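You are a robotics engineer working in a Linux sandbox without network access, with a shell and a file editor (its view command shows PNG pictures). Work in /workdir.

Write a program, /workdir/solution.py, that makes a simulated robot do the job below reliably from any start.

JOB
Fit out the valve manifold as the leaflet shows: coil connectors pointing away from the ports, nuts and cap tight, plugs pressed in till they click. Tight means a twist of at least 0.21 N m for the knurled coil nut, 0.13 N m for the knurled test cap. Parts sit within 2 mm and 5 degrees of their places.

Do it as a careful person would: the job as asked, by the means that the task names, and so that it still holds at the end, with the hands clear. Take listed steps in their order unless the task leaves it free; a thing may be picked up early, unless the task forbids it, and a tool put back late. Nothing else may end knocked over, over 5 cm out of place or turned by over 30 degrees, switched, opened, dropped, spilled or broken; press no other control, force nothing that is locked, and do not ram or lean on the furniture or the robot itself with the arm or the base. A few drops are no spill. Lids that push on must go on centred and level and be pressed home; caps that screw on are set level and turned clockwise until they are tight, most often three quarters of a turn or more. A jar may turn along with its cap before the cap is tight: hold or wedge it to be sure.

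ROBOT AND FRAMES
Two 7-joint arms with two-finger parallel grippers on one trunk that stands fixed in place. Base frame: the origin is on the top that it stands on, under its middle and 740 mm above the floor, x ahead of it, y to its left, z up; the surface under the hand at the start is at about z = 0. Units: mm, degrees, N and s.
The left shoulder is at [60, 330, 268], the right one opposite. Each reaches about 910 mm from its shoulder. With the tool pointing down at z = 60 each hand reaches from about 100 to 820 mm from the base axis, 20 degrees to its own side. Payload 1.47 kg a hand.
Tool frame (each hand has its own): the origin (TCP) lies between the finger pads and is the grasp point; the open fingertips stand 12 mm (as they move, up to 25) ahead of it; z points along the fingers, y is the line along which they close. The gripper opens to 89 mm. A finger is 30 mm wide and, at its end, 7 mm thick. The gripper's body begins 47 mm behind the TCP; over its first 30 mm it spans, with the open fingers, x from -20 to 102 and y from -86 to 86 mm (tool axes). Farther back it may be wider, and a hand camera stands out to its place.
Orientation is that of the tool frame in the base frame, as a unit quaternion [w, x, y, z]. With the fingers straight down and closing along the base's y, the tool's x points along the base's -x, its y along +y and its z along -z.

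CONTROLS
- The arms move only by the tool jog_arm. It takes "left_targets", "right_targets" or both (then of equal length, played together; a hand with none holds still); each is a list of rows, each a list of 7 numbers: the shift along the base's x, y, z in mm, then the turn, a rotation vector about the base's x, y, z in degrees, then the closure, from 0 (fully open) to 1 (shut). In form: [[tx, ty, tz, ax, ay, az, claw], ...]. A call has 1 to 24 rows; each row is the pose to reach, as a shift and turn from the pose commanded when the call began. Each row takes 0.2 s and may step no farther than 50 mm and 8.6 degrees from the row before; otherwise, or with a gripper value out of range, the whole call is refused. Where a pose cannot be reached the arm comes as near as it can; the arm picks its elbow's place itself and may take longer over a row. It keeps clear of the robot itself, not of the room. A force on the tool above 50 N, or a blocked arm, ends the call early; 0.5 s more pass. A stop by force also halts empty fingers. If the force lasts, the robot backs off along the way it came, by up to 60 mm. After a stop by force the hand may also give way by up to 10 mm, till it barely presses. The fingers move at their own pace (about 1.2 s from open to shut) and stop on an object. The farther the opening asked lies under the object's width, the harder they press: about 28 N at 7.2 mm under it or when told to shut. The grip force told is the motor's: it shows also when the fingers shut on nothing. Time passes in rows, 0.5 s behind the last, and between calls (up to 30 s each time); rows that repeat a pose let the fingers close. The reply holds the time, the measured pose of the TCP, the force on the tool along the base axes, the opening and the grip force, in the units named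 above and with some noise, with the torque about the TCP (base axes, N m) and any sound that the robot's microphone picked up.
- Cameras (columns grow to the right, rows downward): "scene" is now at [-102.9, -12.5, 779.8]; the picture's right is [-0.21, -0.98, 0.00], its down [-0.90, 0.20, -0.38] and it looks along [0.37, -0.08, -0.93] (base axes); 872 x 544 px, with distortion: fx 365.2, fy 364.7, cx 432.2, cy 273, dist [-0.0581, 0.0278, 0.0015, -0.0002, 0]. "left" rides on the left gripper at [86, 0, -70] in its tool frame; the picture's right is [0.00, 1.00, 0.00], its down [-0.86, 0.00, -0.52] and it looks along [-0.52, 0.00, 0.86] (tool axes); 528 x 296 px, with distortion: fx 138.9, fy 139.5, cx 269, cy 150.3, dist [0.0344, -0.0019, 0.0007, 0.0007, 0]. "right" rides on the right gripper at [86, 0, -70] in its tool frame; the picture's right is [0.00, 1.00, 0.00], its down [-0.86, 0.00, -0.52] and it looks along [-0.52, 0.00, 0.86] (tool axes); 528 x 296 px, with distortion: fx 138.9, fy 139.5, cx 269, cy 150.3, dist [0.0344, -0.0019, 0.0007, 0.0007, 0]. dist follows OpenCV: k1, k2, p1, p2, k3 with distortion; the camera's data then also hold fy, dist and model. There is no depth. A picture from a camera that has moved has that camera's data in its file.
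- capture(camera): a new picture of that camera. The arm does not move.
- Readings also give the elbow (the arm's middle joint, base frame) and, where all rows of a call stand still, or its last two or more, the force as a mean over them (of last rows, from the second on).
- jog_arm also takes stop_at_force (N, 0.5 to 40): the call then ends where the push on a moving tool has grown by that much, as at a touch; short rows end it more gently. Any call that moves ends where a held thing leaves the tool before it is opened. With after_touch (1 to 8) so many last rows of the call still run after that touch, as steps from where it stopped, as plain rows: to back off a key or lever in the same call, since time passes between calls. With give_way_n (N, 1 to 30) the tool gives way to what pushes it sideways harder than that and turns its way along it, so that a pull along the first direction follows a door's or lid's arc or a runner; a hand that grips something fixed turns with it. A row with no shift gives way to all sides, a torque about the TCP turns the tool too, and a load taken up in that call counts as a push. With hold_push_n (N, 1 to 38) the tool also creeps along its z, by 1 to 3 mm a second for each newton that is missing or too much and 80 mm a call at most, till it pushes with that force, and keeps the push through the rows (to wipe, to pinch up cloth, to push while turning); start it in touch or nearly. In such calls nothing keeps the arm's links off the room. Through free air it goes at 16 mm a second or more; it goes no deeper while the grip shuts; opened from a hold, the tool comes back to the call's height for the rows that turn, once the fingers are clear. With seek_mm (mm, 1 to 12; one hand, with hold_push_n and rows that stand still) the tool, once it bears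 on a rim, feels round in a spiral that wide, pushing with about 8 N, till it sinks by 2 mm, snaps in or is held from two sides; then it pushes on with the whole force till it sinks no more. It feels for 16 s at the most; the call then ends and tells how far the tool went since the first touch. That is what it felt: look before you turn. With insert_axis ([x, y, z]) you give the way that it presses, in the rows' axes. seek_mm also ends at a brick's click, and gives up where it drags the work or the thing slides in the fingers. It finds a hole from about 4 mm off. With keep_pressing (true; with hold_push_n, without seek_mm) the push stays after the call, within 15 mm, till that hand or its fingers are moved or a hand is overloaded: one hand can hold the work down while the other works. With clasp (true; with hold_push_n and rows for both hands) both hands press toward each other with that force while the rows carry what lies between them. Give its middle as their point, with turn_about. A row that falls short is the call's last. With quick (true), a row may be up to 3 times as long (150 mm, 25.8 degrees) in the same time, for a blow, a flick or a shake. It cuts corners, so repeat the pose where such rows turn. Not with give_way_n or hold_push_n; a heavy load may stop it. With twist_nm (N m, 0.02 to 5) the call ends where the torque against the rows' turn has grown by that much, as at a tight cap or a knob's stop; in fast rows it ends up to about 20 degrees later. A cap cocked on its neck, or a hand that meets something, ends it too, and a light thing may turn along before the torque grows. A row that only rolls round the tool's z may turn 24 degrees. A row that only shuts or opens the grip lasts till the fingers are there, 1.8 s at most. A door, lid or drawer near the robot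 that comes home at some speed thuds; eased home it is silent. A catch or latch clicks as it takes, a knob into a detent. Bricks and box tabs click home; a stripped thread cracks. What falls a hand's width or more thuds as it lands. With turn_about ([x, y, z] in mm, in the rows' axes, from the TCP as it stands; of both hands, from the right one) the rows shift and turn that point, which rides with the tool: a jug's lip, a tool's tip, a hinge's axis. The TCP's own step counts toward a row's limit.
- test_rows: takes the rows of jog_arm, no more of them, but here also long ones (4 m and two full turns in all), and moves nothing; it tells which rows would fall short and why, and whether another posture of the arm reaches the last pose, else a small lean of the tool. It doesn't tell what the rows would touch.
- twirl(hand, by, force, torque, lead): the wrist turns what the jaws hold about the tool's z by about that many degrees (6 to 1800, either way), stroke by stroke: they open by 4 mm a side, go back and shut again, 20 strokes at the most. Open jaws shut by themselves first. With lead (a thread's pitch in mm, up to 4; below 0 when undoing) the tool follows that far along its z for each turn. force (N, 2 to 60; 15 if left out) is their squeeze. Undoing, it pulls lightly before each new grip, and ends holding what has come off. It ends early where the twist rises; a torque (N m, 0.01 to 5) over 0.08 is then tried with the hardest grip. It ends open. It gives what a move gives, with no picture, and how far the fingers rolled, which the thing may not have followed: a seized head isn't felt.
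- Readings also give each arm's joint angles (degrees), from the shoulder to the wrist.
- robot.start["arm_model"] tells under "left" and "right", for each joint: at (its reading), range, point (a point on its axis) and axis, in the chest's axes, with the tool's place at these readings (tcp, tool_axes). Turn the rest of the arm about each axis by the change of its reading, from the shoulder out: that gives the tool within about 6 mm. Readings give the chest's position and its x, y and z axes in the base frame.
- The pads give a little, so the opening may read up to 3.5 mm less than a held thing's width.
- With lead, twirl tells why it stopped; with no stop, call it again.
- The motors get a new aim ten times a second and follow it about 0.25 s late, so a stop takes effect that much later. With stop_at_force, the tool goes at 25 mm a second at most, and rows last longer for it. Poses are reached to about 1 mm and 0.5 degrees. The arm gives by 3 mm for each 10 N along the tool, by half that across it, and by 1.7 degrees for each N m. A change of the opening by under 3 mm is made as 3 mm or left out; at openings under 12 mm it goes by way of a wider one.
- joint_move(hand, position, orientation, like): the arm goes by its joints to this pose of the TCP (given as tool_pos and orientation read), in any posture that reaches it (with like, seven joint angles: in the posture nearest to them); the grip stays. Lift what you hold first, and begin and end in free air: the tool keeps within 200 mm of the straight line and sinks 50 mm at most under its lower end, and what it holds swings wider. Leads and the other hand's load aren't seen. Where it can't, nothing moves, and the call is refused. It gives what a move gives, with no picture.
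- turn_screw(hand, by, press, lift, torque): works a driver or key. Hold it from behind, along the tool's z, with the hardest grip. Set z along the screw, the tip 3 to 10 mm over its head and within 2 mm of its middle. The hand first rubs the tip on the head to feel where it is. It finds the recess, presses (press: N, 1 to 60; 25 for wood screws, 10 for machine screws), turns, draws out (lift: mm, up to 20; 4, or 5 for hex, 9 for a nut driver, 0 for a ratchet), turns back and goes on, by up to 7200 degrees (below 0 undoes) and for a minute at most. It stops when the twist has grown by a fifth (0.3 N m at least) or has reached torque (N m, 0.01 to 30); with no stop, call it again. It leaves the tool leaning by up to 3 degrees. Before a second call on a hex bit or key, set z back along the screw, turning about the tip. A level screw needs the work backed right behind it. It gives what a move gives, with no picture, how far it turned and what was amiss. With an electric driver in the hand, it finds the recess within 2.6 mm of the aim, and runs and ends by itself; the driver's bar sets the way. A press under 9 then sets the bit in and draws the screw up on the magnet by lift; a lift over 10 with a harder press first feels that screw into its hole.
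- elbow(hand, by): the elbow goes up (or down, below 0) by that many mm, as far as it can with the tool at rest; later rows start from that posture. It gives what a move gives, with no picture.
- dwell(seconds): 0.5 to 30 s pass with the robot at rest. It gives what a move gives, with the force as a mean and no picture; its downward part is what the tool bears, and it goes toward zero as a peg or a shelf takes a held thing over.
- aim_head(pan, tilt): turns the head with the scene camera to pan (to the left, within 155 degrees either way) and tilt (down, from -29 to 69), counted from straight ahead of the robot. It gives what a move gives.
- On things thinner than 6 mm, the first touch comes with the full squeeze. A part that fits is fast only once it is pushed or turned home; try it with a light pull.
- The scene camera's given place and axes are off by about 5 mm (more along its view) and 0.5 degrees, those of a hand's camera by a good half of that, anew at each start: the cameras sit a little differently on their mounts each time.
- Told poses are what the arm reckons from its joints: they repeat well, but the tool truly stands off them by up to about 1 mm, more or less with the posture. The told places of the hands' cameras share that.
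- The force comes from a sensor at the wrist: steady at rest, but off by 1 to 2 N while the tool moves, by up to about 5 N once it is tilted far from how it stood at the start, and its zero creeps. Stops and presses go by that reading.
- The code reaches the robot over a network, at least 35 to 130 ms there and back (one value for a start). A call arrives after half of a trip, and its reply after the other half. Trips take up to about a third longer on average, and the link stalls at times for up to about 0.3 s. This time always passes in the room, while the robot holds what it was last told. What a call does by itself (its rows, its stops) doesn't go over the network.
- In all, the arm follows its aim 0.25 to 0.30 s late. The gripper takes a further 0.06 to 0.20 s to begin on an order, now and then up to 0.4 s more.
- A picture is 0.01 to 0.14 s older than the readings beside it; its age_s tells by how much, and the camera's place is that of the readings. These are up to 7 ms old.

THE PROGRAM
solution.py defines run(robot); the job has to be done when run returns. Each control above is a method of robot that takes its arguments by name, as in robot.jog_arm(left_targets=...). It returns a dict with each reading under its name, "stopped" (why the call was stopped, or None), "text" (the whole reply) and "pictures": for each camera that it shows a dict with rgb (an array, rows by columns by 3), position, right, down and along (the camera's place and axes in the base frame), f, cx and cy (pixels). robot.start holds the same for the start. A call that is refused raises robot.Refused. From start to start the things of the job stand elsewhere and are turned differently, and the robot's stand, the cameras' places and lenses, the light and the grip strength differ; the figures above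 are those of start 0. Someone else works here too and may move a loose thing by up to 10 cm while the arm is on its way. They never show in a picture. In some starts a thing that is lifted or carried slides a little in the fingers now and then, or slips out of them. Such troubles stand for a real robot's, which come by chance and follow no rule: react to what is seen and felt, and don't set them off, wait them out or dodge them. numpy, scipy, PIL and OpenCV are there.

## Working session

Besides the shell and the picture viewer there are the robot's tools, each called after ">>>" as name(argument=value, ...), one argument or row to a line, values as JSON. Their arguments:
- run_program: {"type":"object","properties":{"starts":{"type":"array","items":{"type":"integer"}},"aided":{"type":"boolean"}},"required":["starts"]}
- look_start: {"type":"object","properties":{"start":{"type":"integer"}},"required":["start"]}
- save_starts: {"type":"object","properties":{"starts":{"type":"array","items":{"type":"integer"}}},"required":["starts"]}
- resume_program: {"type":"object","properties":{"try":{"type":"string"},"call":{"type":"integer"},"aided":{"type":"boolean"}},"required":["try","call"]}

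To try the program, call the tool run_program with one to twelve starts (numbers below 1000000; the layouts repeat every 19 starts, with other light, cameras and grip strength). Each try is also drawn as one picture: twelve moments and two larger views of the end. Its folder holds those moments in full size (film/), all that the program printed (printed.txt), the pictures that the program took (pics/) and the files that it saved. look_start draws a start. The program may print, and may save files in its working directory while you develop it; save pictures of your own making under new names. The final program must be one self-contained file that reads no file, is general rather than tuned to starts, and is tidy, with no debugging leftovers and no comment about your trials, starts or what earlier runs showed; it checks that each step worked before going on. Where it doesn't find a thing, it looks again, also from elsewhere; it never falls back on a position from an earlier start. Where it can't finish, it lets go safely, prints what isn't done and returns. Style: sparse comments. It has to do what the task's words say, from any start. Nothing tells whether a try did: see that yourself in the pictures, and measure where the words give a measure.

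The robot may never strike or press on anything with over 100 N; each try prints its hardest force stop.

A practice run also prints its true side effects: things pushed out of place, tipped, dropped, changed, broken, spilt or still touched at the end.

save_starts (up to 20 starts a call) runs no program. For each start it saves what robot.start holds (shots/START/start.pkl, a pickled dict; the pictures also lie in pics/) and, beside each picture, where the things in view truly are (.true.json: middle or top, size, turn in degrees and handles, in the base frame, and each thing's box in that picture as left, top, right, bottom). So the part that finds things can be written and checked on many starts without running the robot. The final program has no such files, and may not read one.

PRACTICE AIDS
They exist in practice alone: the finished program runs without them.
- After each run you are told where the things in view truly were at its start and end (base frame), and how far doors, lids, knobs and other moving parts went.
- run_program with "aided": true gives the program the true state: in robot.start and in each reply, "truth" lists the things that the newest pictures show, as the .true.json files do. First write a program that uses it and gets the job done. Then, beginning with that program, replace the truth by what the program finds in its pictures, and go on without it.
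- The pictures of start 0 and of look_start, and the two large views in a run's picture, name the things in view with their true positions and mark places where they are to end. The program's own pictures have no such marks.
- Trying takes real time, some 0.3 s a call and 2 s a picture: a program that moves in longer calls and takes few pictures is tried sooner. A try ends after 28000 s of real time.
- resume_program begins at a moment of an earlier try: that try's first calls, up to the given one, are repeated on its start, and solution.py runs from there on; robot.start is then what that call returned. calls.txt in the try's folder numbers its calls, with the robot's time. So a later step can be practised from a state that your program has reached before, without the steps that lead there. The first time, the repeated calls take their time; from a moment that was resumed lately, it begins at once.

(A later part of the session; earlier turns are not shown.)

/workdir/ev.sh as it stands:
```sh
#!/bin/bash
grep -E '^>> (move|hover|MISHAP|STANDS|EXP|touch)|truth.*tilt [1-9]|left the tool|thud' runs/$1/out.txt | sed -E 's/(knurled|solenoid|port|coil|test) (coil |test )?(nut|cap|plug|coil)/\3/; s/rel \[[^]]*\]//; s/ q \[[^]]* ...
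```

```bash
cd /workdir && ls runs | tail -15; ls runs/027_start47; ./ev.sh 027_start47 200
```

```text
026_start24
026_start28
026_start38
027_start39
027_start40
027_start41
027_start42
027_start43
027_start44
027_start45
027_start46
027_start47
027_start48
027_start49
027_start50
calls.txt
film
film.png
log.pkz
out.txt
pics
printed.txt
solution.py
move coil grey left 0.12 [323.4 312.4 46.1 297.4 0 ] [290.3 110.3 89.1 223.8 0 ] 0 True 
hover coil grey 0.81 [323.4 312.4 22 ] up=[0 0 1.] yaw -246 [0 0.1 0 ]
EXP slip row 5
#42 jog l t93 [323.1, 249.5, 175.1] yaw -102.7 tilt 0.3 F [0.1, 0, 0] Mz -0.01 w 46.8 thud 
MISHAP the part slipped out of the fingers
move coil grey left 0 [417.6 297.6 46.1 225.8 0 ] [290.3 110.3 89.1 223.8 0 ] 0 True 
hover coil grey 0.81 [417.5 297.4 22 ] up=[0 0 1.] yaw 41 [-0 -0.2 0 ]
 truth coil [300, 111, 133] yaw -90 tilt 1 [111, 155]
touch [-0.1 0.7 41.9]
move coil green left 0.64 [127.1 69.4 46.1 81.7 0 ] [291.4 49.3 89.1 230.2 0 ] 0 True 
hover coil green 0.75 [126.8 70.2 22 ] up=[0 0 1.] yaw -173 [-0.3 0.8 0 ]
touch [-0.1 0.2 52.2]
 truth coil [415, 165, 19] yaw -37 tilt 90 [0, 38]
move coil grey left 4 [407.9 169.8 34.4 170.5 0 ] [380 390 34.4 208 0 ] 0 False up=[0 1 0.] yaw -34
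 truth coil [415, 165, 19] yaw -37 tilt 90 [0, 38]
hover coil grey 0.85 [407.4 169.9 19 ] up=[0 1 0.] yaw -34 [-0.5 0.1 0 ]
EXP slip row 7
#99 jog l t213 [391.4, 270.1, 174.4] yaw 177.6 tilt 0.3 F [0.2, 0, 0] Mz 0 w 52.7 thud 
MISHAP the part slipped out of the fingers
 truth coil [396, 206, 19] yaw -14 tilt 90 [0, 38]
move coil grey left 4 [387.6 207.2 34.4 184.9 0 ] [380 390 34.4 208 0 ] 0 False up=[0 -1 0.] yaw -16
 truth coil [396, 206, 19] yaw -14 tilt 90 [0, 38]
hover coil grey 0.86 [387 207.2 19 ] up=[0 -1 0.] yaw -15 [-0.6 0 0 ]
 truth coil [387, 394, 19] yaw 39 tilt 90 [0, 38]
move coil grey left 0.36 [387.6 393.5 31.1 205.8 -38 ] [216.9 -258.3 29.2 180 52 ] 0 False up=[0 -1 0.] yaw 37
 truth coil [387, 394, 19] yaw 39 tilt 90 [0, 38]
hover coil grey 0.84 [379.9 388 19 ] up=[0 -1 0.] yaw 37 [-0.1 0.2 0 ]
EXP slip row 11
#130 jog l t273 [361.5, 145.4, 175.1] yaw 164.4 tilt -7.8 F [0.2, 0, -0.2] Mz -0.01 w 52.7 thud 
MISHAP the part slipped out of the fingers
 truth coil [493, 79, 24] yaw 168 tilt 90 [-4, 51]
move coil grey left 1.54 [476.4 78 31.1 59.8 -38 ] [216.9 -258.3 29.2 180 52 ] 0 False up=[0 1 0.] yaw -151
 truth coil [493, 79, 24] yaw 168 tilt 90 [-4, 51]
hover coil grey 0.61 [487.6 85.2 19 ] up=[0 1 0.] yaw -156 [2.9 2.6 0 ]
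MISHAP the fingers did not close on the part
 truth coil [492, 81, 23] yaw 170 tilt 90 [-3, 50]
MISHAP no coil was found that a hand can take
 truth coil [492, 81, 23] yaw 170 tilt 90 [-3, 50]
move coil grey left 4.86 [469.2 73.2 52.6 91.6 -25 ] [384.8 385.2 52.6 125 -25 ] 0 False up=[-1 0 0.] yaw 60
 truth coil [492, 81, 23] yaw 170 tilt 90 [-3, 50]
MISHAP the part lies otherwise than it seemed
 truth coil [492, 81, 23] yaw 170 tilt 90 [-3, 50]
move coil grey right 6.61 [475.8 83.1 32.9 295 -25 ] [386.5 -149.8 32.9 152.5 -25 ] 0 False up=[0 -1 0.] yaw -20
 truth coil [492, 81, 23] yaw 170 tilt 90 [-3, 50]
hover coil grey 0.74 [485.9 79.9 19 ] up=[0 -1 0.] yaw -9 [3.9 -1 0 ]
 truth coil [361, -149, 18] yaw -178 tilt 90 [-9, 44]
move coil grey right 0.07 [356 -151 28.5 149.6 52 ] [309.2 -392.3 31.1 180 -38 ] 0 False up=[0 -1 0.] yaw -179
 truth coil [361, -149, 18] yaw -178 tilt 90 [-9, 44]
hover coil grey 0.85 [367.9 -150.9 19 ] up=[0 -1 0.] yaw -178 [-0.2 -0.1 0 ]
 truth coil [309, -392, 29] yaw -14 tilt 90 [0, 57]
move coil grey right 0.05 [306.8 -400.7 32.9 92.1 -30 ] [378.9 -163.9 30 237.8 60 ] 0 False up=[1 0 0.] yaw 76
 truth coil [309, -392, 29] yaw -14 tilt 90 [0, 57]
hover coil grey 0.78 [308.1 -392.2 19 ] up=[1 0 0.] yaw 77 [-0.6 0.7 0 ]
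move coil grey left 0.03 [379.8 -151.2 46.1 141.5 0 ] [291.6 -12.7 89.1 235.5 0 ] 0 True 
hover coil grey 0.80 [379.6 -151 22 ] up=[0 0 1.] yaw -95 [-0.2 0.3 0 ]
touch [0.7 1.3 1.2]
move nut grey left 0.28 [275.1 -173.9 27.8 236 0 ] [292.8 111.3 114.8 320 0 ] 280 True 
hover nut grey 0.83 [275.1 -174.2 8 ] up=[0 0 1.] yaw 0 [0 -0.3 0 ]
touch [1.3 -0.4 9.3]
move nut grey left 0.47 [442.4 59.7 27.8 68 0 ] [291.8 49.5 114.8 320 0 ] 280 True 
hover nut grey 0.83 [442.1 59.8 8 ] up=[0 0 1.] yaw 0 [-0.3 0.1 0 ]
touch [0.9 -0.6 9.7]
move nut grey right 1.37 [89.3 -140.2 30.3 166.2 -12 ] [222.8 -148.1 30.3 166.2 -12 ] 0 False 
hover nut grey 0.82 [89 -143.2 8 ] up=[0 0 1.] yaw 0 [1 0.1 0 ]
move nut grey right 0.28 [218.7 -150.2 27.8 236 0 ] [291.4 -13 114.8 320 0 ] 280 True 
hover nut grey 0.78 [219.2 -150.3 8 ] up=[0 0 1.] yaw 0 [0.4 -0.1 0 ]
touch [0.4 0.1 7.8]
move cap yellow left 1.65 [166 188.4 30.5 180 -12 ] [221.1 -153.3 30.5 180 -12 ] 0 False 
hover cap yellow 0.79 [164.2 191 9.5] up=[0 0 1.] yaw 0 [0.3 -0.1 0 ]
move cap yellow left 0.56 [218.9 -150.1 28 236 0 ] [231.8 48.9 79.3 292 0 ] 112 True 
hover cap yellow 0.78 [219.7 -150.4 9.5] up=[0 0 1.] yaw 0 [0.8 -0.3 0 ]
touch [0.3 -0.6 11.7]
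move plug red left 0.24 [305.8 -229.3 37.5 180 0 ] [234.3 123.1 63.5 180 0 ] 0 True 
hover plug red 0.82 [305.9 -229.5 11.5] up=[0 0 1.] yaw 0 [0.1 -0.2 0 ]
 truth plug [233, 124, 124] yaw 170 tilt 1 [112, 135]
touch [0.9 -0.2 0.5]
move plug blue left 1.99 [115.1 -15.6 41.1 263.1 -20 ] [225.5 -151.5 41.1 235.5 -20 ] 0 False 
hover plug blue 0.74 [109.6 -15.9 11.5] up=[0 0 1.] yaw 0 [0.2 -0.1 0 ]
move plug blue left 0.4 [220.7 -151 37.5 236 0 ] [233.1 88.1 63.5 236 0 ] 0 True 
hover plug blue 0.79 [221.3 -151.3 11.5] up=[0 0 1.] yaw 0 [0.6 -0.3 0 ]
touch [1.3 -0.7 9.1]
move plug yellow right 0.4 [354.7 -312.3 37.5 124 0 ] [233 9.9 63.5 124 0 ] 0 True 
hover plug yellow 0.79 [355.1 -313.3 11.5] up=[0 0 1.] yaw 0 [0.4 -1.1 0 ]
 truth plug [232, 11, 124] yaw 86 tilt 1 [113, 136]
touch [1.4 0.9 -0 ]
move plug yellow right 1.53 [141.4 -202.5 40.1 180 -12 ] [230.5 -22.9 66.1 249.5 -12 ] 0 True 
hover plug yellow 0.70 [140.4 -205.5 11.5] up=[0 0 1.] yaw 0 [0.9 -0.1 0 ]
 truth plug [232, -25, 121] yaw -155 tilt 1 [109, 133]
touch [1.3 0.3 7.9]
```

```bash
cd /workdir && cat runs/027_start47/printed.txt | head -30; grep -n -E "stop_at_force': 4|thud|left the tool" runs/027_start47/out.txt | sed -E 's/ q \[[^]]*\]//' | cut -c1-230; echo; grep -n -E "stop_at_force': 4|thud|left the tool" runs/027_start50/out.txt | sed -E 's/ q \[[^]]*\]//' | cut -c1-230
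```

```text
52:#42 jog l t93 [323.1, 249.5, 175.1] yaw -102.7 tilt 0.3 F [0.1, 0.0, 0.0] Mz -0.01 w 46.8  thud  
138:#99 jog l t213 [391.4, 270.1, 174.4] yaw 177.6 tilt 0.3 F [0.2, 0.0, 0.0] Mz 0.0 w 52.7  thud  
161:#114 jog l t246 [380.1, 389.9, 35.0] yaw -141.4 tilt -0.0 F [0.1, -0.2, -2.1] Mz 0.0 w 44.1 {'stop_at_force': 4}  stopped in row 2 (left hand): the force on the tool changed by as much as was asked; the commanded p 
184:#130 jog l t273 [361.5, 145.4, 175.1] yaw 164.4 tilt -7.8 F [0.2, 0.0, -0.2] Mz -0.01 w 52.7  thud  
570:#393 jog r t1169 [386.4, -149.4, 33.8] yaw -178.5 tilt -24.8 F [0.0, 0.4, -2.2] Mz 0.02 w 44.1 {'stop_at_force': 4}  stopped in row 1 (right hand): the force on the tool changed by as much as was asked; the commanded  
592:#409 jog r t1203 [309.3, -392.1, 36.2] yaw 166.1 tilt -37.7 F [-0.2, 0.6, -0.8] Mz 0.02 w 44.1 {'stop_at_force': 4}  stopped in row 1 (right hand): the force on the tool changed by as much as was asked; the commanded  
617:#428 jog r t1246 [378.9, -163.7, 30.6] yaw -94.4 tilt 59.9 F [0.3, -0.2, -0.5] Mz -0.01 w 38.0 {'stop_at_force': 4}  stopped in row 2 (right hand): the force on the tool changed by as much as was asked; the commanded  
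784:#558 jog r t1607 [222.8, -148.1, 30.1] yaw -145.9 tilt -12.0 F [0.0, 0.0, 0.1] Mz -0.01 w 27.5 {'stop_at_force': 4}  stopped in row 2 (right hand): the force on the tool changed by as much as was asked; the commanded  
864:#622 jog l t1785 [220.4, -153.5, 30.7] yaw 108.5 tilt -12.1 F [-0.1, 0.0, 0.4] Mz -0.06 w 21.6 {'stop_at_force': 4}  stopped in row 2 (left hand): the force on the tool changed by as much as was asked; the commanded p 
967:#701 jog l t1964 [226.4, -151.3, 41.0] yaw 164.5 tilt -20.4 F [0.1, 0.2, 0.5] Mz -0.03 w 14.7 {'stop_at_force': 4}  stopped in row 2 (left hand): the force on the tool changed by as much as was asked; the commanded p 

52:#42 jog r t91 [320.0, 32.2, 175.1] yaw -169.3 tilt 0.1 F [-0.1, -0.2, 0.1] Mz 0.0 w 46.8  thud  
75:#56 jog r t125 [331.5, 122.0, 175.4] yaw -176.6 tilt 0.4 F [-0.2, 0.2, 0.4] Mz 0.0 w 46.8  thud  
101:#74 jog r t163 [372.4, -469.6, 28.3] yaw 126.7 tilt 59.8 F [0.2, 0.8, 0.0] Mz -0.03 w 44.1 {'stop_at_force': 4}  stopped in row 2 (right hand): the force on the tool changed by as much as was asked; the commanded  
158:#109 jog r t242 [371.8, -487.3, 175.4] yaw -143.4 tilt 44.6 F [0.8, -0.5, 0.4] Mz 0.13 w 0.0   stopped in row 6 (right hand): the held thing left the tool; the commanded pose is now the measured  
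206:#140 jog l t312 [231.7, -204.9, 24.5] yaw 22.2 tilt 60.0 F [-1.8, 0.0, -1.6] Mz 0.16 w 44.1 {'stop_at_force': 4}  stopped in row 2 (left hand): the force on the tool changed by as much as was asked; the commanded p 
249:#169 jog r t393 [227.6, -455.7, 40.5] yaw 143.0 tilt -38.0 F [0.1, -0.6, -1.7] Mz 0.0 w 38.0 {'stop_at_force': 4}  stopped in row 1 (right hand): the force on the tool changed by as much as was asked; the commanded  
327:#220 jog r t507 [312.5, -460.6, 176.0] yaw -143.9 tilt 34.1 F [0.7, -0.6, 0.6] Mz 0.1 w 52.7  thud  
351:#236 jog r t545 [227.6, -204.4, 32.3] yaw -142.9 tilt -38.1 F [-0.6, -0.5, -0.9] Mz -0.04 w 38.0 {'stop_at_force': 4}  stopped in row 2 (right hand): the force on the tool changed by as much as was asked; the commanded  
373:#252 jog r t582 [386.5, -211.1, 33.7] yaw 172.5 tilt -25.0 F [0.1, -0.5, -1.7] Mz -0.02 w 38.0 {'stop_at_force': 4}  stopped in row 2 (right hand): the force on the tool changed by as much as was asked; the commanded  
411:#276 jog r t644 [227.8, -204.5, 34.8] yaw -143.0 tilt -38.2 F [-0.3, -0.2, -2.0] Mz -0.02 w 38.0 {'stop_at_force': 4}  stopped in row 2 (right hand): the force on the tool changed by as much as was asked; the commanded  
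```

```bash
cd /workdir && ./ev.sh 027_start50 130 | head -90
```

```text
move coil grey right 0.02 [285.2 -130.4 46.1 173.4 0 ] [292.9 112.7 89.1 117.6 0 ] 0 True 
hover coil grey 0.82 [285.3 -131 22 ] up=[0 0 1.] yaw 35 [0.1 -0.6 0 ]
EXP slip row 5
#42 jog r t91 [320, 32.2, 175.1] yaw -169.3 tilt 0.1 F [-0.1, -0.2, 0.1] Mz 0 w 46.8 thud 
MISHAP the part slipped out of the fingers
move coil grey right 0.02 [377.9 158.8 46.1 151.4 0 ] [292.9 112.7 89.1 117.6 0 ] 0 True 
hover coil grey 0.83 [378 158.3 22 ] up=[0 0 1.] yaw 28 [0 -0.5 0 ]
EXP slip row 4
#56 jog r t125 [331.5, 122, 175.4] yaw -176.6 tilt 0.4 F [-0.2, 0.2, 0.4] Mz 0 w 46.8 thud 
MISHAP the part slipped out of the fingers
 truth coil [388, -178, 19] yaw -136 tilt 90 [0, 38]
move coil grey right 0.52 [388.8 -177.3 32.3 199.9 -30 ] [372 -469.3 27.5 150.9 60 ] 0 False up=[0 1 0.] yaw 45
 truth coil [388, -178, 19] yaw -136 tilt 90 [0, 38]
hover coil grey 0.80 [383.7 -183.2 19 ] up=[0 1 0.] yaw 44 [0.4 -0.4 0 ]
 truth coil [381, -480, 29] yaw -53 tilt 90 [0, 57]
move coil grey right 0.08 [383.1 -478.6 46.1 76.5 0 ] [292.9 112.7 89.1 117.6 0 ] 0 True 
 truth coil [381, -480, 29] yaw -53 tilt 90 [0, 57]
MISHAP the part lies otherwise than it seemed
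 truth coil [381, -480, 29] yaw -53 tilt 90 [0, 57]
move coil grey right 0.01 [390.7 -474 31.6 240.4 -38 ] [339.7 -162.7 31.9 237.8 52 ] 0 False up=[1 0 0.] yaw -143
 truth coil [381, -480, 29] yaw -53 tilt 90 [0, 57]
MISHAP the part lies otherwise than it seemed
 truth coil [381, -480, 29] yaw -53 tilt 90 [0, 57]
move coil grey right 0.01 [373 -487 28.9 243.5 52 ] [227.9 -204.1 34.7 180 -38 ] 0 False up=[1 0 0.] yaw 37
 truth coil [381, -480, 29] yaw -53 tilt 90 [0, 57]
hover coil grey 0.73 [382.1 -480.3 19 ] up=[1 0 0.] yaw 37 [-1 -0.8 0 ]
#109 jog r t242 [371.8, -487.3, 175.4] yaw -143.4 tilt 44.6 F [0.8, -0.5, 0.4] Mz 0.13 w 0 stopped in row 6 (right hand): the held
MISHAP the part slipped out of the fingers
 truth coil [426, 13, 19] yaw -87 tilt 90 [0, 38]
move coil grey left 0.51 [426.7 16.8 32.3 135 -30 ] [232.3 -204.9 27.5 94.6 60 ] 0 False up=[0 1 0.] yaw -86
 truth coil [426, 13, 19] yaw -87 tilt 90 [0, 38]
MISHAP the part lies otherwise than it seemed
 truth coil [426, 13, 19] yaw -87 tilt 90 [0, 38]
move coil grey left 0.44 [426.5 17 32.3 132.2 -30 ] [232.3 -204.9 27.5 94.6 60 ] 0 False up=[0 -1 0.] yaw -88
 truth coil [426, 13, 19] yaw -87 tilt 90 [0, 38]
hover coil grey 0.82 [426.2 24.9 19 ] up=[0 -1 0.] yaw -88 [-0 0.2 0 ]
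 truth coil [220, -210, 29] yaw 22 tilt 90 [0, 57]
move coil grey right 0.59 [222.4 -208 46.1 241.6 0 ] [292.9 112.7 89.1 297.6 0 ] 0 True 
 truth coil [220, -210, 29] yaw 22 tilt 90 [0, 57]
MISHAP the part lies otherwise than it seemed
 truth coil [220, -210, 29] yaw 22 tilt 90 [0, 57]
move coil grey right 0.02 [225.7 -220.9 28.9 258.7 52 ] [227.9 -455.9 34.7 180 -38 ] 0 False up=[1 0 0.] yaw -248
 truth coil [220, -210, 29] yaw 22 tilt 90 [0, 57]
hover coil grey 0.73 [222.3 -209.3 19 ] up=[1 0 0.] yaw -248 [1.3 -0.2 0 ]
move coil grey right 0.52 [223.1 -450.1 46.1 179.4 0 ] [292.9 112.7 89.1 117.6 0 ] 0 True 
hover coil grey 0.81 [222.4 -450.6 22 ] up=[0 0 1.] yaw -37 [-0.7 -0.5 0 ]
 truth coil [300, 112, 124] yaw -90 tilt 4 [100, 148]
touch [0.4 -0.4 36.3]
move coil green left 0.04 [378.3 320.3 46.1 118.5 0 ] [292.7 50.6 89.1 230.3 0 ] 0 True 
hover coil green 0.70 [378.2 320 22 ] up=[0 0 1.] yaw -63 [-0.2 -0.4 0 ]
 truth coil [303, 51, 131] yaw -90 tilt 1 [108, 153]
touch [-1.5 -1.3 2.2]
 truth coil [315, -458, 18] yaw -143 tilt 90 [-9, 44]
move coil grey right 0.01 [312.4 -459.8 28.5 242.9 52 ] [228.9 -266.7 31.1 180 -38 ] 0 False up=[0 -1 0.] yaw -144
 truth coil [315, -458, 18] yaw -143 tilt 90 [-9, 44]
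hover coil grey 0.85 [322.4 -453.6 19 ] up=[0 -1 0.] yaw -144 [0.1 -0.9 0 ]
EXP slip row 4
#220 jog r t507 [312.5, -460.6, 176] yaw -143.9 tilt 34.1 F [0.7, -0.6, 0.6] Mz 0.1 w 52.7 thud 
MISHAP the part slipped out of the fingers
 truth coil [409, -335, 22] yaw -122 tilt 180 [0, 44]
move coil grey right 0 [406.1 -331.5 31.9 149.3 52 ] [227.9 -204.1 31.6 180 -38 ] 0 False up=[-0 0 -1.] yaw -31
 truth coil [409, -335, 22] yaw -122 tilt 180 [0, 44]
hover coil grey 0.87 [415.9 -339.1 22 ] up=[-0 0 -1.] yaw -32 [-1.1 -1 0 ]
 truth coil [219, -211, 29] yaw -53 tilt 90 [0, 57]
move coil grey right 4 [227.5 -205.3 33.5 180.5 -25 ] [386.7 -210.9 33.5 152.5 -25 ] 0 False up=[1 0 0.] yaw 37
 truth coil [219, -211, 29] yaw -53 tilt 90 [0, 57]
hover coil grey 0.82 [222.1 -209.9 19 ] up=[1 0 0.] yaw 37 [0 -0.5 0 ]
 truth coil [377, -210, 29] yaw -97 tilt 90 [0, 57]
move coil grey right 0.17 [379.7 -208.8 46.1 160.5 0 ] [291.8 -10.5 89.1 305.7 0 ] 0 True 
 truth coil [377, -210, 29] yaw -97 tilt 90 [0, 57]
MISHAP the part lies otherwise than it seemed
 truth coil [377, -210, 29] yaw -97 tilt 90 [0, 57]
move coil grey right 0 [366.5 -207.3 28.9 150.9 52 ] [227.9 -204.1 34.7 180 -38 ] 0 False up=[1 0 0.] yaw -7
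 truth coil [377, -210, 29] yaw -97 tilt 90 [0, 57]
hover coil grey 0.74 [376.5 -209.8 19 ] up=[1 0 0.] yaw -7 [-2.6 -0.9 0 ]
move coil grey right 0.55 [222.1 -209.6 46.1 179.8 0 ] [291.8 -10.5 89.1 125.7 0 ] 0 True 
hover coil grey 0.82 [222.5 -209.9 22 ] up=[0 0 1.] yaw 38 [0.4 -0.3 0 ]
 truth coil [299, -11, 134] yaw -90 tilt 1 [111, 156]
touch [0.8 -0.4 41.9]
move nut grey right 0.28 [346.3 -285.6 27.8 236 0 ] [292.4 113 114.8 320 0 ] 280 True 
hover nut grey 0.79 [347 -286 8.] up=[0 0 1.] yaw 0 [0.6 -0.4 0 ]
 truth nut [294, 113, 131] yaw 145 tilt 1 [123, 139]
touch [-1.2 -0.6 7.7]
move nut grey left 0.55 [154.1 142 27.8 236 0 ] [290.6 50.6 114.8 320 0 ] 280 True 
hover nut grey 0.80 [154.4 142.1 8 ] up=[0 0 1.] yaw 0 [0.3 0.1 0 ]
touch [-1.2 -0.5 10 ]
MISHAP the part is not where it was seen
MISHAP no nut was found that a hand can take
MISHAP the part is not where it was seen
```

```bash
cd /workdir && for s in 39 40 41 42 43 44 45 46 47 48 49 50; do echo "== $s"; ./ev.sh 027_start$s 150 | grep -E -B2 -A1 "EXP slip|left the tool|held thing" | grep -E "hover|jog" | sed -E 's/F \[.*Mz//; s/up=.*yaw [-0-9]+ \[.*//' | cut -c1-110; done
```

```text
== 39
hover coil grey 0.79 [435.7 -130.3 22 ] 
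#99 jog l t199 [346.8, -118.6, 175.2] yaw 25 tilt -0.1  0.01 w 46.7 thud 
hover coil grey 0.78 [220.5 -420.6 22 ] 
#153 jog r t326 [319.8, -380.2, 175.6] yaw 79.1 tilt 15.5  -0.01 w 46.7 thud 
== 40
hover coil grey 0.78 [431.9 -49.6 22 ] 
#44 jog l t98 [320.1, 13.3, 174.6] yaw 3.4 tilt 0.1  0 w 46.6 thud 
hover nut grey 0.83 [355.1 -298.7 8 ] 
#205 jog r t496 [343.7, -214.5, 174.7] yaw -73.7 tilt -0.3  0.01 w 37.4 thud 
hover nut grey 0.84 [130.3 -157.4 8 ] 
#222 jog r t540 [213.3, -154, 174.6] yaw -131.3 tilt -12.3  0.01 w 36.6 thud 
== 41
hover nut grey 0.84 [368.4 -170 8 ] 
#109 jog l t214 [359.5, -116.5, 175.1] yaw -164.4 tilt 0.2  -0.02 w 36.9 thud 
hover cap yellow 0.73 [315 287.7 9.5] 
hover plug red 0.78 [161.5 -301.5 11.5] 
#332 jog r t785 [245.3, -299.3, 174.3] yaw -171.1 tilt -25  0.07 w 23.6 thud 
== 42
hover nut grey 0.82 [266.5 -55.9 8 ] 
#176 jog l t376 [293.6, -55.5, 175.4] yaw 177.1 tilt -0.1  0.01 w 36 thud 
hover nut grey 0.87 [299.8 -179.5 14 ] 
hover cap yellow 0.71 [286.7 413.4 9.5] 
#412 jog l t930 [320.2, 281, 174.4] yaw -113.6 tilt 0.2  0.02 w 31.4 thud 
== 43
hover coil grey 0.81 [387.2 347.5 22 ] 
#102 jog l t205 [345, 119.3, 174.6] yaw 156.3 tilt 0.1  -0.01 w 46.7 thud 
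hover nut grey 0.84 [141.2 -66.4 8 ] 
#295 jog r t693 [319.7, -57.5, 175.3] yaw 164.5 tilt 0.1  0 w 36.8 thud 
hover nut grey 0.77 [318.9 -66.3 14 ] 
#337 jog l t793 [322.7, -84.5, 175.1] yaw 98.9 tilt 0.1  -0.01 w 36.8 thud 
== 44
hover nut grey 0.80 [4.9 129.9 8 ] 
#186 jog l t419 [268.3, 130.1, 175] yaw -153.7 tilt 0  0 w 36.8 thud 
hover nut grey 0.62 [264.6 198.7 8 ] 
#276 jog r t681 [282.5, 184.6, 32.2] yaw -56 tilt 27.4  0 w 0 stopped in row 1 (right hand): the held thing le
hover cap yellow 0.74 [333.6 446.4 9.5] 
#391 jog l t951 [331.1, 406.2, 175.4] yaw -126.7 tilt -11.9  -0.02 w 30.8 thud 
hover plug blue 0.73 [82.3 -45.5 11.5] 
#508 jog l t1212 [163.7, -48.1, 174.4] yaw 146.4 tilt -11.9  -0.02 w 23.7 thud 
== 45
hover coil grey 0.83 [219.8 59.7 22 ] 
#96 jog r t197 [320.1, -95.9, 175.3] yaw 177.6 tilt -0.1  0.01 w 46.9 thud 
== 46
hover coil grey 0.82 [378.5 68 22 ] 
#42 jog r t88 [376.1, 63.7, 175.5] yaw -80 tilt -0.3  0 w 0 stopped in row 4 (right hand): the held thing left
hover coil grey 0.82 [324.7 210.4 22 ] 
#80 jog r t174 [290.8, -37.8, 175] yaw 179.5 tilt 0.1  -0.01 w 46.8 thud 
hover coil grey 0.81 [231.3 -317 22 ] 
#104 jog r t229 [320.6, -300.6, 174.9] yaw 152.2 tilt -12.4  0.02 w 46.8 thud 
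hover coil grey 0.80 [379.5 333.8 22 ] 
#145 jog l t331 [357.5, 191.9, 174.4] yaw 122.2 tilt -0.3  -0.01 w 11.5 thud stopped in row 9 (left hand): the
hover coil grey 0.83 [218.5 149.9 19 ] 
#255 jog l t588 [325.7, 130, 174.9] yaw 133.5 tilt -10.8  -0.01 w 46.8 thud 
hover coil grey 0.83 [377.9 90.6 19 ] 
#292 jog l t684 [384.4, 86.6, 174.3] yaw 142 tilt -29.7  -0.06 w 0 stopped in row 5 (left hand): the held thin
== 47
hover coil grey 0.81 [323.4 312.4 22 ] 
#42 jog l t93 [323.1, 249.5, 175.1] yaw -102.7 tilt 0.3  -0.01 w 46.8 thud 
hover coil grey 0.85 [407.4 169.9 19 ] 
#99 jog l t213 [391.4, 270.1, 174.4] yaw 177.6 tilt 0.3  0 w 52.7 thud 
hover coil grey 0.84 [379.9 388 19 ] 
#130 jog l t273 [361.5, 145.4, 175.1] yaw 164.4 tilt -7.8  -0.01 w 52.7 thud 
== 48
hover coil grey 0.80 [397.6 192 22 ] 
hover coil green 0.80 [31.9 105.4 22 ] 
#75 jog r t160 [75.1, 105.4, 175.3] yaw -132.4 tilt 0.1  -0.01 w 0 stopped in row 5 (right hand): the held thi
== 49
hover coil grey 0.80 [221.2 460.9 22 ] 
#43 jog l t94 [320.6, 437, 175.1] yaw -165.2 tilt 0.2  0 w 46.6 thud 
hover nut grey 0.78 [300.1 -150.3 8 ] 
#221 jog r t516 [320.5, -139.9, 174.3] yaw -81.9 tilt 0.1  0 w 36.6 thud 
hover nut grey 0.88 [340.4 -150.3 14 ] 
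#269 jog l t609 [337.1, -346.9, 175.3] yaw 57.4 tilt 10.3  0.02 w 37.4 thud 
== 50
hover coil grey 0.82 [285.3 -131 22 ] 
#42 jog r t91 [320, 32.2, 175.1] yaw -169.3 tilt 0.1  0 w 46.8 thud 
hover coil grey 0.83 [378 158.3 22 ] 
#56 jog r t125 [331.5, 122, 175.4] yaw -176.6 tilt 0.4  0 w 46.8 thud 
hover coil grey 0.73 [382.1 -480.3 19 ] 
#109 jog r t242 [371.8, -487.3, 175.4] yaw -143.4 tilt 44.6  0.13 w 0 stopped in row 6 (right hand): the held 
hover coil grey 0.85 [322.4 -453.6 19 ] 
#220 jog r t507 [312.5, -460.6, 176] yaw -143.9 tilt 34.1  0.1 w 52.7 thud 
```

```bash
cd /workdir && cat runs/027_start50/printed.txt | head; grep -n "loose\|MISHAP\|capture" runs/027_start50/out.txt | sed -n '95,135p' | cut -c1-220
```

```text
Stopped: the part is not where it was seen. Not done: grey nut, yellow cap, red plug, blue plug, yellow plug, yellow plug
339:#229 capture right pic 63
341:   loose redpl(116,18)0.73 yellpl(44,-173)0.74 yellpl(434,-61)0.67 greynu(153,142)0.83 yellca(362,388)0.79 greynu(347,-286)0.86 bluepl(439,-143)0.58 greyco~(416,-338)0.85
344:#231 capture right pic 64
359:#244 capture right pic 65
362:#246 capture right pic 66
364:   loose yellpl(44,-173)0.74 yellpl(434,-61)0.67 greynu(153,142)0.83 yellca(362,388)0.79 bluepl(439,-143)0.58 greyco~(222,-209)0.77 greynu(347,-286)0.82 redpl(118,17)0.77
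367:#248 capture right pic 67
378:#257 capture right pic 68
381:#259 capture right pic 69
383:   loose yellpl(44,-173)0.74 greynu(153,142)0.83 yellca(362,388)0.79 bluepl(439,-143)0.58 greynu(347,-286)0.82 redpl(118,17)0.77 greyco(379,-208)0.72 yellpl(432,-62)0.72 greynu(438,-91)0.57
388:#263 capture right pic 70
390:>> MISHAP the part lies otherwise than it seemed
392:#265 capture right pic 71
394:   loose yellpl(44,-173)0.74 greynu(153,142)0.83 yellca(362,388)0.79 redpl(118,17)0.77 greyco~(379,-208)0.74 greynu(347,-286)0.84 yellpl(434,-61)0.71 bluepl(441,-137)0.71
396:#267 capture right pic 72
399:#269 capture right pic 73
401:   loose yellpl(44,-173)0.74 greynu(153,142)0.83 yellca(362,388)0.79 redpl(118,17)0.77 greyco~(379,-208)0.74 greynu(347,-286)0.84 bluepl(441,-137)0.71 yellpl(432,-61)0.75 greynu(438,-91)0.56
404:#271 capture right pic 74
420:#285 capture right pic 75
423:#287 capture right pic 76
425:   loose yellpl(44,-173)0.74 greynu(153,142)0.83 yellca(362,388)0.79 bluepl(441,-137)0.71 yellpl(432,-61)0.75 greynu(438,-91)0.56 greyco(222,-209)0.82 greynu(347,-287)0.82 redpl(116,17)0.76
428:#289 capture right pic 77
434:#293 capture right pic 78
449:#304 capture right pic 79
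451:   loose greynu(153,142)0.83 yellca(362,388)0.79 bluepl(441,-137)0.71 yellpl(432,-61)0.75 greynu(438,-91)0.56 redpl(116,17)0.76 greynu(346,-285)0.83 yellca(39,-174)0.68
454:#306 capture right pic 80
461:#311 capture right pic 81
510:#354 capture left pic 82
512:   loose yellca(362,388)0.79 bluepl(441,-137)0.71 yellpl(432,-61)0.75 greynu(438,-91)0.56 yellca(39,-174)0.68 greynu(154,141)0.81 redpl(115,18)0.81
515:#356 capture left pic 83
522:#361 capture left pic 84
567:#400 capture scene pic 85
568:   loose yellca(362,388)0.79 bluepl(441,-137)0.71 yellpl(432,-61)0.75 greynu(438,-91)0.56 redpl(115,18)0.81 yellpl(43,-176)0.65
570:#402 capture left pic 86
571:   loose yellca(362,388)0.79 bluepl(441,-137)0.71 yellpl(432,-61)0.75 greynu(438,-91)0.56 redpl(115,18)0.81 yellpl(43,-176)0.65
573:#404 capture left pic 87
574:   loose bluepl(441,-137)0.71 yellpl(432,-61)0.75 greynu(438,-91)0.56 redpl(115,18)0.81 yellpl(43,-176)0.65 yellca(362,387)0.79
576:#406 capture left pic 88
577:   loose bluepl(441,-137)0.71 yellpl(432,-61)0.75 greynu(438,-91)0.56 redpl(115,18)0.81 yellpl(43,-176)0.65 yellca(363,387)0.80
579:#408 capture left pic 89
580:   loose bluepl(441,-137)0.71 greynu(438,-91)0.56 redpl(115,18)0.81 yellca(363,387)0.80 yellpl(43,-172)0.72 yellpl(432,-60)0.67
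```

```bash
cd /workdir && cat > solution.py <<'EOF'
def run(robot):
    robot.dwell(seconds=1)
EOF
sed -n '40,46p;97,102p;112,118p;128,133p' runs/027_start47/calls.txt | cut -c1-140
```

```text
40 88.8 s jog_arm
41 90.8 s jog_arm
42 93.0 s jog_arm
43 94.5 s jog_arm
44 95.8 s jog_arm
45 95.9 s capture
46 101.3 s test_rows
97 208.5 s jog_arm
98 210.4 s jog_arm
99 213.1 s jog_arm
100 214.8 s jog_arm
101 215.8 s jog_arm
102 216.0 s capture
112 239.8 s jog_arm
113 243.7 s jog_arm
114 245.5 s jog_arm
115 246.8 s jog_arm
116 248.6 s jog_arm
117 249.4 s test_rows
118 249.6 s test_rows
128 267.2 s jog_arm
129 269.2 s jog_arm
130 273.2 s jog_arm
131 274.8 s jog_arm
132 275.9 s jog_arm
133 276.0 s capture
```

>>> resume_program(
  try="027_start47",
  call=118,
)

```text
start 47: the program ran to its end; ended at 251 s after 1 calls; force stops 0; side effects: none; picture: runs/028_start47/film.png
truly, at the start (base frame, mm): solenoid coil middle [319.0, 322.0, 22.0], turned 24.0 degrees; solenoid coil middle [117.0, 70.0, 22.0], turned 96.0 degrees; solenoid coil middle [424.0, 304.0, 22.0], turned -49.0 degrees; knurled coil nut middle [274.0, -173.0, 8.0], turned 149.0 degrees; knurled coil nut middle [442.0, 60.0, 8.0], turned -136.0 degrees; knurled coil nut middle [89.0, -143.0, 8.0], turned -98.0 degrees; knurled test cap middle [164.0, 193.0, 10.0], turned -84.0 degrees; port plug middle [305.0, -228.0, 12.0], turned 154.0 degrees; port plug middle [108.0, -14.0, 12.0], turned -132.0 degrees; port plug middle [355.0, -311.0, 12.0], turned 27.0 degrees; port plug middle [141.0, -205.0, 12.0], turned 132.0 degrees; leaflet middle [599.0, 158.0, 133.0], turned -89.0 degrees; valve manifold middle [265.0, 50.0, 50.0], turned -90.0 degrees; box of nitrile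 gloves middle [620.0, 580.0, 33.0], turned -84.0 degrees
truly, at the end (base frame, mm): solenoid coil middle [387.0, 394.0, 19.0], turned 39.0 degrees; solenoid coil middle [300.0, 50.0, 65.0], turned -91.0 degrees; solenoid coil middle [301.0, 112.0, 65.0], turned -90.0 degrees; knurled coil nut middle [274.0, -173.0, 8.0], turned 149.0 degrees; knurled coil nut middle [442.0, 60.0, 8.0], turned -136.0 degrees; knurled coil nut middle [89.0, -143.0, 8.0], turned -98.0 degrees; knurled test cap middle [164.0, 193.0, 10.0], turned -84.0 degrees; port plug middle [305.0, -228.0, 12.0], turned 154.0 degrees; port plug middle [108.0, -14.0, 12.0], turned -132.0 degrees; port plug middle [355.0, -311.0, 12.0], turned 27.0 degrees; port plug middle [141.0, -205.0, 12.0], turned 132.0 degrees; leaflet middle [599.0, 158.0, 133.0], turned -89.0 degrees; box of nitrile gloves middle [620.0, 580.0, 33.0], turned -84.0 degrees; valve manifold middle [265.0, 50.0, 50.0], turned -90.0 degrees; insulating tape middle [600.0, -500.0, 10.0], turned -90.0 degrees
```

>>> resume_program(
  try="027_start47",
  call=398,
)

```text
start 47: the program ran to its end; ended at 1176 s after 1 calls; force stops 0; side effects: sm coil1 was dropped, not set down; picture: runs/029_start47/film.png
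truly, at the start (base frame, mm): solenoid coil middle [319.0, 322.0, 22.0], turned 24.0 degrees; solenoid coil middle [117.0, 70.0, 22.0], turned 96.0 degrees; solenoid coil middle [424.0, 304.0, 22.0], turned -49.0 degrees; knurled coil nut middle [274.0, -173.0, 8.0], turned 149.0 degrees; knurled coil nut middle [442.0, 60.0, 8.0], turned -136.0 degrees; knurled coil nut middle [89.0, -143.0, 8.0], turned -98.0 degrees; knurled test cap middle [164.0, 193.0, 10.0], turned -84.0 degrees; port plug middle [305.0, -228.0, 12.0], turned 154.0 degrees; port plug middle [108.0, -14.0, 12.0], turned -132.0 degrees; port plug middle [355.0, -311.0, 12.0], turned 27.0 degrees; port plug middle [141.0, -205.0, 12.0], turned 132.0 degrees; leaflet middle [599.0, 158.0, 133.0], turned -89.0 degrees; valve manifold middle [265.0, 50.0, 50.0], turned -90.0 degrees; box of nitrile gloves middle [620.0, 580.0, 33.0], turned -84.0 degrees
truly, at the end (base frame, mm): solenoid coil middle [361.0, -149.0, 18.0], turned -178.0 degrees; solenoid coil middle [300.0, 50.0, 65.0], turned -91.0 degrees; solenoid coil middle [301.0, 112.0, 65.0], turned -90.0 degrees; knurled coil nut middle [274.0, -173.0, 8.0], turned 149.0 degrees; knurled coil nut middle [442.0, 60.0, 8.0], turned -136.0 degrees; knurled coil nut middle [89.0, -143.0, 8.0], turned -98.0 degrees; knurled test cap middle [164.0, 193.0, 10.0], turned -84.0 degrees; port plug middle [305.0, -228.0, 12.0], turned 154.0 degrees; port plug middle [108.0, -14.0, 12.0], turned -132.0 degrees; port plug middle [355.0, -311.0, 12.0], turned 27.0 degrees; port plug middle [141.0, -205.0, 12.0], turned 132.0 degrees; valve manifold middle [265.0, 50.0, 50.0], turned -90.0 degrees; box of nitrile gloves middle [620.0, 580.0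, 33.0], turned -84.0 degrees; leaflet middle [604.0, 158.0, 133.0], turned -88.0 degrees; insulating tape middle [600.0, -500.0, 10.0], turned -90.0 degrees
```

>>> resume_program(
  try="027_start47",
  call=136,
)

```text
start 47: the program ran to its end; ended at 283 s after 1 calls; force stops 0; side effects: sm coil1 was dropped, not set down; picture: runs/030_start47/film.png
truly, at the start (base frame, mm): solenoid coil middle [319.0, 322.0, 22.0], turned 24.0 degrees; solenoid coil middle [117.0, 70.0, 22.0], turned 96.0 degrees; solenoid coil middle [424.0, 304.0, 22.0], turned -49.0 degrees; knurled coil nut middle [274.0, -173.0, 8.0], turned 149.0 degrees; knurled coil nut middle [442.0, 60.0, 8.0], turned -136.0 degrees; knurled coil nut middle [89.0, -143.0, 8.0], turned -98.0 degrees; knurled test cap middle [164.0, 193.0, 10.0], turned -84.0 degrees; port plug middle [305.0, -228.0, 12.0], turned 154.0 degrees; port plug middle [108.0, -14.0, 12.0], turned -132.0 degrees; port plug middle [355.0, -311.0, 12.0], turned 27.0 degrees; port plug middle [141.0, -205.0, 12.0], turned 132.0 degrees; leaflet middle [599.0, 158.0, 133.0], turned -89.0 degrees; valve manifold middle [265.0, 50.0, 50.0], turned -90.0 degrees; box of nitrile gloves middle [620.0, 580.0, 33.0], turned -84.0 degrees
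truly, at the end (base frame, mm): solenoid coil middle [493.0, 79.0, 24.0], turned 168.0 degrees; solenoid coil middle [300.0, 50.0, 65.0], turned -91.0 degrees; solenoid coil middle [301.0, 112.0, 65.0], turned -90.0 degrees; knurled coil nut middle [274.0, -173.0, 8.0], turned 149.0 degrees; knurled coil nut middle [442.0, 60.0, 8.0], turned -136.0 degrees; knurled coil nut middle [89.0, -143.0, 8.0], turned -98.0 degrees; knurled test cap middle [164.0, 193.0, 10.0], turned -84.0 degrees; port plug middle [305.0, -228.0, 12.0], turned 154.0 degrees; port plug middle [108.0, -14.0, 12.0], turned -132.0 degrees; port plug middle [355.0, -311.0, 12.0], turned 27.0 degrees; port plug middle [141.0, -205.0, 12.0], turned 132.0 degrees; box of nitrile gloves middle [620.0, 580.0, 33.0], turned -84.0 degrees; insulating tape middle [600.0, -500.0, 10.0], turned -90.0 degrees
```

>>> resume_program(
  try="027_start50",
  call=100,
)

```text
start 50: the program ran to its end; ended at 217 s after 1 calls; force stops 0; side effects: none; picture: runs/031_start50/film.png
truly, at the start (base frame, mm): solenoid coil middle [385.0, 162.0, 22.0], turned -61.0 degrees; solenoid coil middle [382.0, 310.0, 22.0], turned -153.0 degrees; solenoid coil middle [291.0, -126.0, 22.0], turned -55.0 degrees; knurled coil nut middle [154.0, 141.0, 8.0], turned 138.0 degrees; knurled coil nut middle [438.0, -88.0, 8.0], turned 177.0 degrees; knurled coil nut middle [346.0, -288.0, 8.0], turned 7.0 degrees; knurled test cap middle [362.0, 386.0, 10.0], turned 22.0 degrees; port plug middle [115.0, 16.0, 12.0], turned 174.0 degrees; port plug middle [440.0, -139.0, 12.0], turned 36.0 degrees; port plug middle [43.0, -175.0, 12.0], turned -151.0 degrees; port plug middle [434.0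, 42.0, 12.0], turned 118.0 degrees; leaflet middle [584.0, 50.0, 133.0], turned -90.0 degrees; valve manifold middle [265.0, 50.0, 50.0], turned -90.0 degrees
truly, at the end (base frame, mm): solenoid coil middle [426.0, 13.0, 19.0], turned -87.0 degrees; solenoid coil middle [382.0, 310.0, 22.0], turned -153.0 degrees; solenoid coil middle [381.0, -480.0, 29.0], turned -53.0 degrees; knurled coil nut middle [154.0, 141.0, 8.0], turned 138.0 degrees; knurled coil nut middle [439.0, -93.0, 8.0], turned 176.0 degrees; knurled coil nut middle [346.0, -288.0, 8.0], turned 7.0 degrees; knurled test cap middle [362.0, 386.0, 10.0], turned 22.0 degrees; port plug middle [115.0, 16.0, 12.0], turned 174.0 degrees; port plug middle [440.0, -139.0, 12.0], turned 36.0 degrees; port plug middle [43.0, -175.0, 12.0], turned -151.0 degrees; port plug middle [433.0, -62.0, 12.0], turned 58.0 degrees; insulating tape middle [600.0, -500.0, 10.0], turned -90.0 degrees; box of nitrile gloves middle [620.0, 580.0, 33.0], turned -84.0 degrees
```

>>> resume_program(
  try="027_start50",
  call=113,
)

```text
start 50: the program ran to its end; ended at 252 s after 1 calls; force stops 0; side effects: sm coil3 is still touched; picture: runs/032_start50/film.png
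truly, at the start (base frame, mm): solenoid coil middle [385.0, 162.0, 22.0], turned -61.0 degrees; solenoid coil middle [382.0, 310.0, 22.0], turned -153.0 degrees; solenoid coil middle [291.0, -126.0, 22.0], turned -55.0 degrees; knurled coil nut middle [154.0, 141.0, 8.0], turned 138.0 degrees; knurled coil nut middle [438.0, -88.0, 8.0], turned 177.0 degrees; knurled coil nut middle [346.0, -288.0, 8.0], turned 7.0 degrees; knurled test cap middle [362.0, 386.0, 10.0], turned 22.0 degrees; port plug middle [115.0, 16.0, 12.0], turned 174.0 degrees; port plug middle [440.0, -139.0, 12.0], turned 36.0 degrees; port plug middle [43.0, -175.0, 12.0], turned -151.0 degrees; port plug middle [434.0, 42.0, 12.0], turned 118.0 degrees; leaflet middle [584.0, 50.0, 133.0], turned -90.0 degrees; valve manifold middle [265.0, 50.0, 50.0], turned -90.0 degrees
truly, at the end (base frame, mm): solenoid coil middle [426.0, 13.0, 19.0], turned -87.0 degrees; solenoid coil middle [382.0, 310.0, 22.0], turned -153.0 degrees; solenoid coil middle [289.0, -480.0, 238.0], turned -146.0 degrees; knurled coil nut middle [154.0, 141.0, 8.0], turned 138.0 degrees; knurled coil nut middle [439.0, -93.0, 8.0], turned 176.0 degrees; knurled coil nut middle [346.0, -288.0, 8.0], turned 7.0 degrees; knurled test cap middle [362.0, 386.0, 10.0], turned 22.0 degrees; port plug middle [115.0, 16.0, 12.0], turned 174.0 degrees; port plug middle [440.0, -139.0, 12.0], turned 36.0 degrees; port plug middle [43.0, -175.0, 12.0], turned -151.0 degrees; port plug middle [433.0, -62.0, 12.0], turned 58.0 degrees; box of nitrile gloves middle [620.0, 580.0, 33.0], turned -84.0 degrees; insulating tape middle [600.0, -500.0, 10.0], turned -90.0 degrees
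```

```bash
cd /workdir && sed -n '145,172p' runs/027_start50/out.txt | sed -E 's/ q \[[^]]*\]//' | cut -c1-200
```

```text
#102 capture right pic 31
   truth solenoid coil [381.0, -480.0, 29.0] rel [   7.5    7.3 -145.8] yaw -53.0 tilt 90 [0.0, 57.0]
#103 jog r t226 [372.8, -487.0, 175.3] yaw -142.8 tilt 52.1 F [0.5, -0.5, 0.3] Mz 0.14 w 53.5    
#104 capture right pic 32
   truth solenoid coil [381.0, -480.0, 29.0] rel [   8.2    7.  -146.3] yaw -53.0 tilt 90 [0.0, 57.0]
   loose yellpl(43,-176)0.67 greynu(154,142)0.84 redpl(116,18)0.73 greyco~(426,23)0.82 greeco(379,320)0.66 bluepl(441,-137)0.74 yellpl(363,385)0.67 yellpl(434,-60)0.52 greyco~(383,-479)0.77 greynu(347
>> move coil grey right 0.01 [ 373.  -487.    28.9  243.5   52. ] [ 227.9 -204.1   34.7  180.   -38. ] 0.0 False up=[1. 0. 0.] yaw 37
#105 jog r t231 [372.8, -487.5, 73.5] yaw -143.3 tilt 52.0 F [0.6, -0.2, 0.5] Mz 0.12 w 53.5    
#106 capture right pic 33
   truth solenoid coil [381.0, -480.0, 29.0] rel [  8.2   7.5 -44.5] yaw -53.0 tilt 90 [0.0, 57.0]
>> hover coil grey 0.73 [ 382.1 -480.3   19. ] up=[1. 0. 0.] yaw 37 [-1.  -0.8  0. ]
#107 jog r t240 [371.8, -487.5, 29.6] yaw -143.3 tilt 52.0 F [0.3, -0.3, 0.4] Mz 0.09 w 53.5 {'stop_at_force': 6}   
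#108 jog r t241 [371.8, -487.4, 29.6] yaw -143.3 tilt 52.0 F [0.47, -0.27, 0.56] Mz 0.1 w 38.0    
#109 jog r t242 [371.8, -487.3, 175.4] yaw -143.4 tilt 44.6 F [0.8, -0.5, 0.4] Mz 0.13 w 0.0   stopped in row 6 (right hand): the held thing left the tool; the commanded pose is now the measured  
>> MISHAP the part slipped out of the fingers
#110 jog r t243 [371.9, -487.3, 175.0] yaw -143.4 tilt 44.6 F [0.63, -0.35, 0.25] Mz 0.11 w 6.1    
#111 capture right pic 34
   loose yellpl(43,-176)0.67 greynu(154,142)0.84 redpl(116,18)0.73 greyco~(426,23)0.82 greeco(379,320)0.66 bluepl(441,-137)0.74 yellpl(363,385)0.67 yellpl(434,-60)0.52 greynu(347,-287)0.86 greynu(318,
#112 jog r t249 [319.9, -639.7, 250.2] yaw 129.9 tilt -0.0 F [0.4, -0.3, 0.0] Mz 0.0 w 6.1    
#113 test l every row is in reach
#114 test l every row is in reach
#115 jog l t251 [319.8, 640.4, 249.5] yaw -129.8 tilt -0.0 F [-0.04, 0.07, -0.3] Mz -0.01 w 60.1    
#116 jog l t255 [359.6, 327.9, 211.8] yaw 120.8 tilt -15.1 F [0.0, -0.3, -0.4] Mz -0.01 w 60.1    
#117 jog l t259 [426.7, 16.1, 174.5] yaw 21.4 tilt -29.9 F [0.7, -0.4, 0.0] Mz 0.05 w 60.1    
#118 capture left pic 35
   truth solenoid coil [426.0, 13.0, 19.0] rel [  -0.7   -3.1 -155.5] yaw -87.0 tilt 90 [0.0, 38.0]
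#119 jog l t262 [426.5, 15.5, 175.8] yaw 91.6 tilt -30.0 F [0.2, -0.4, -0.4] Mz 0.02 w 60.1    
#120 capture left pic 36
```

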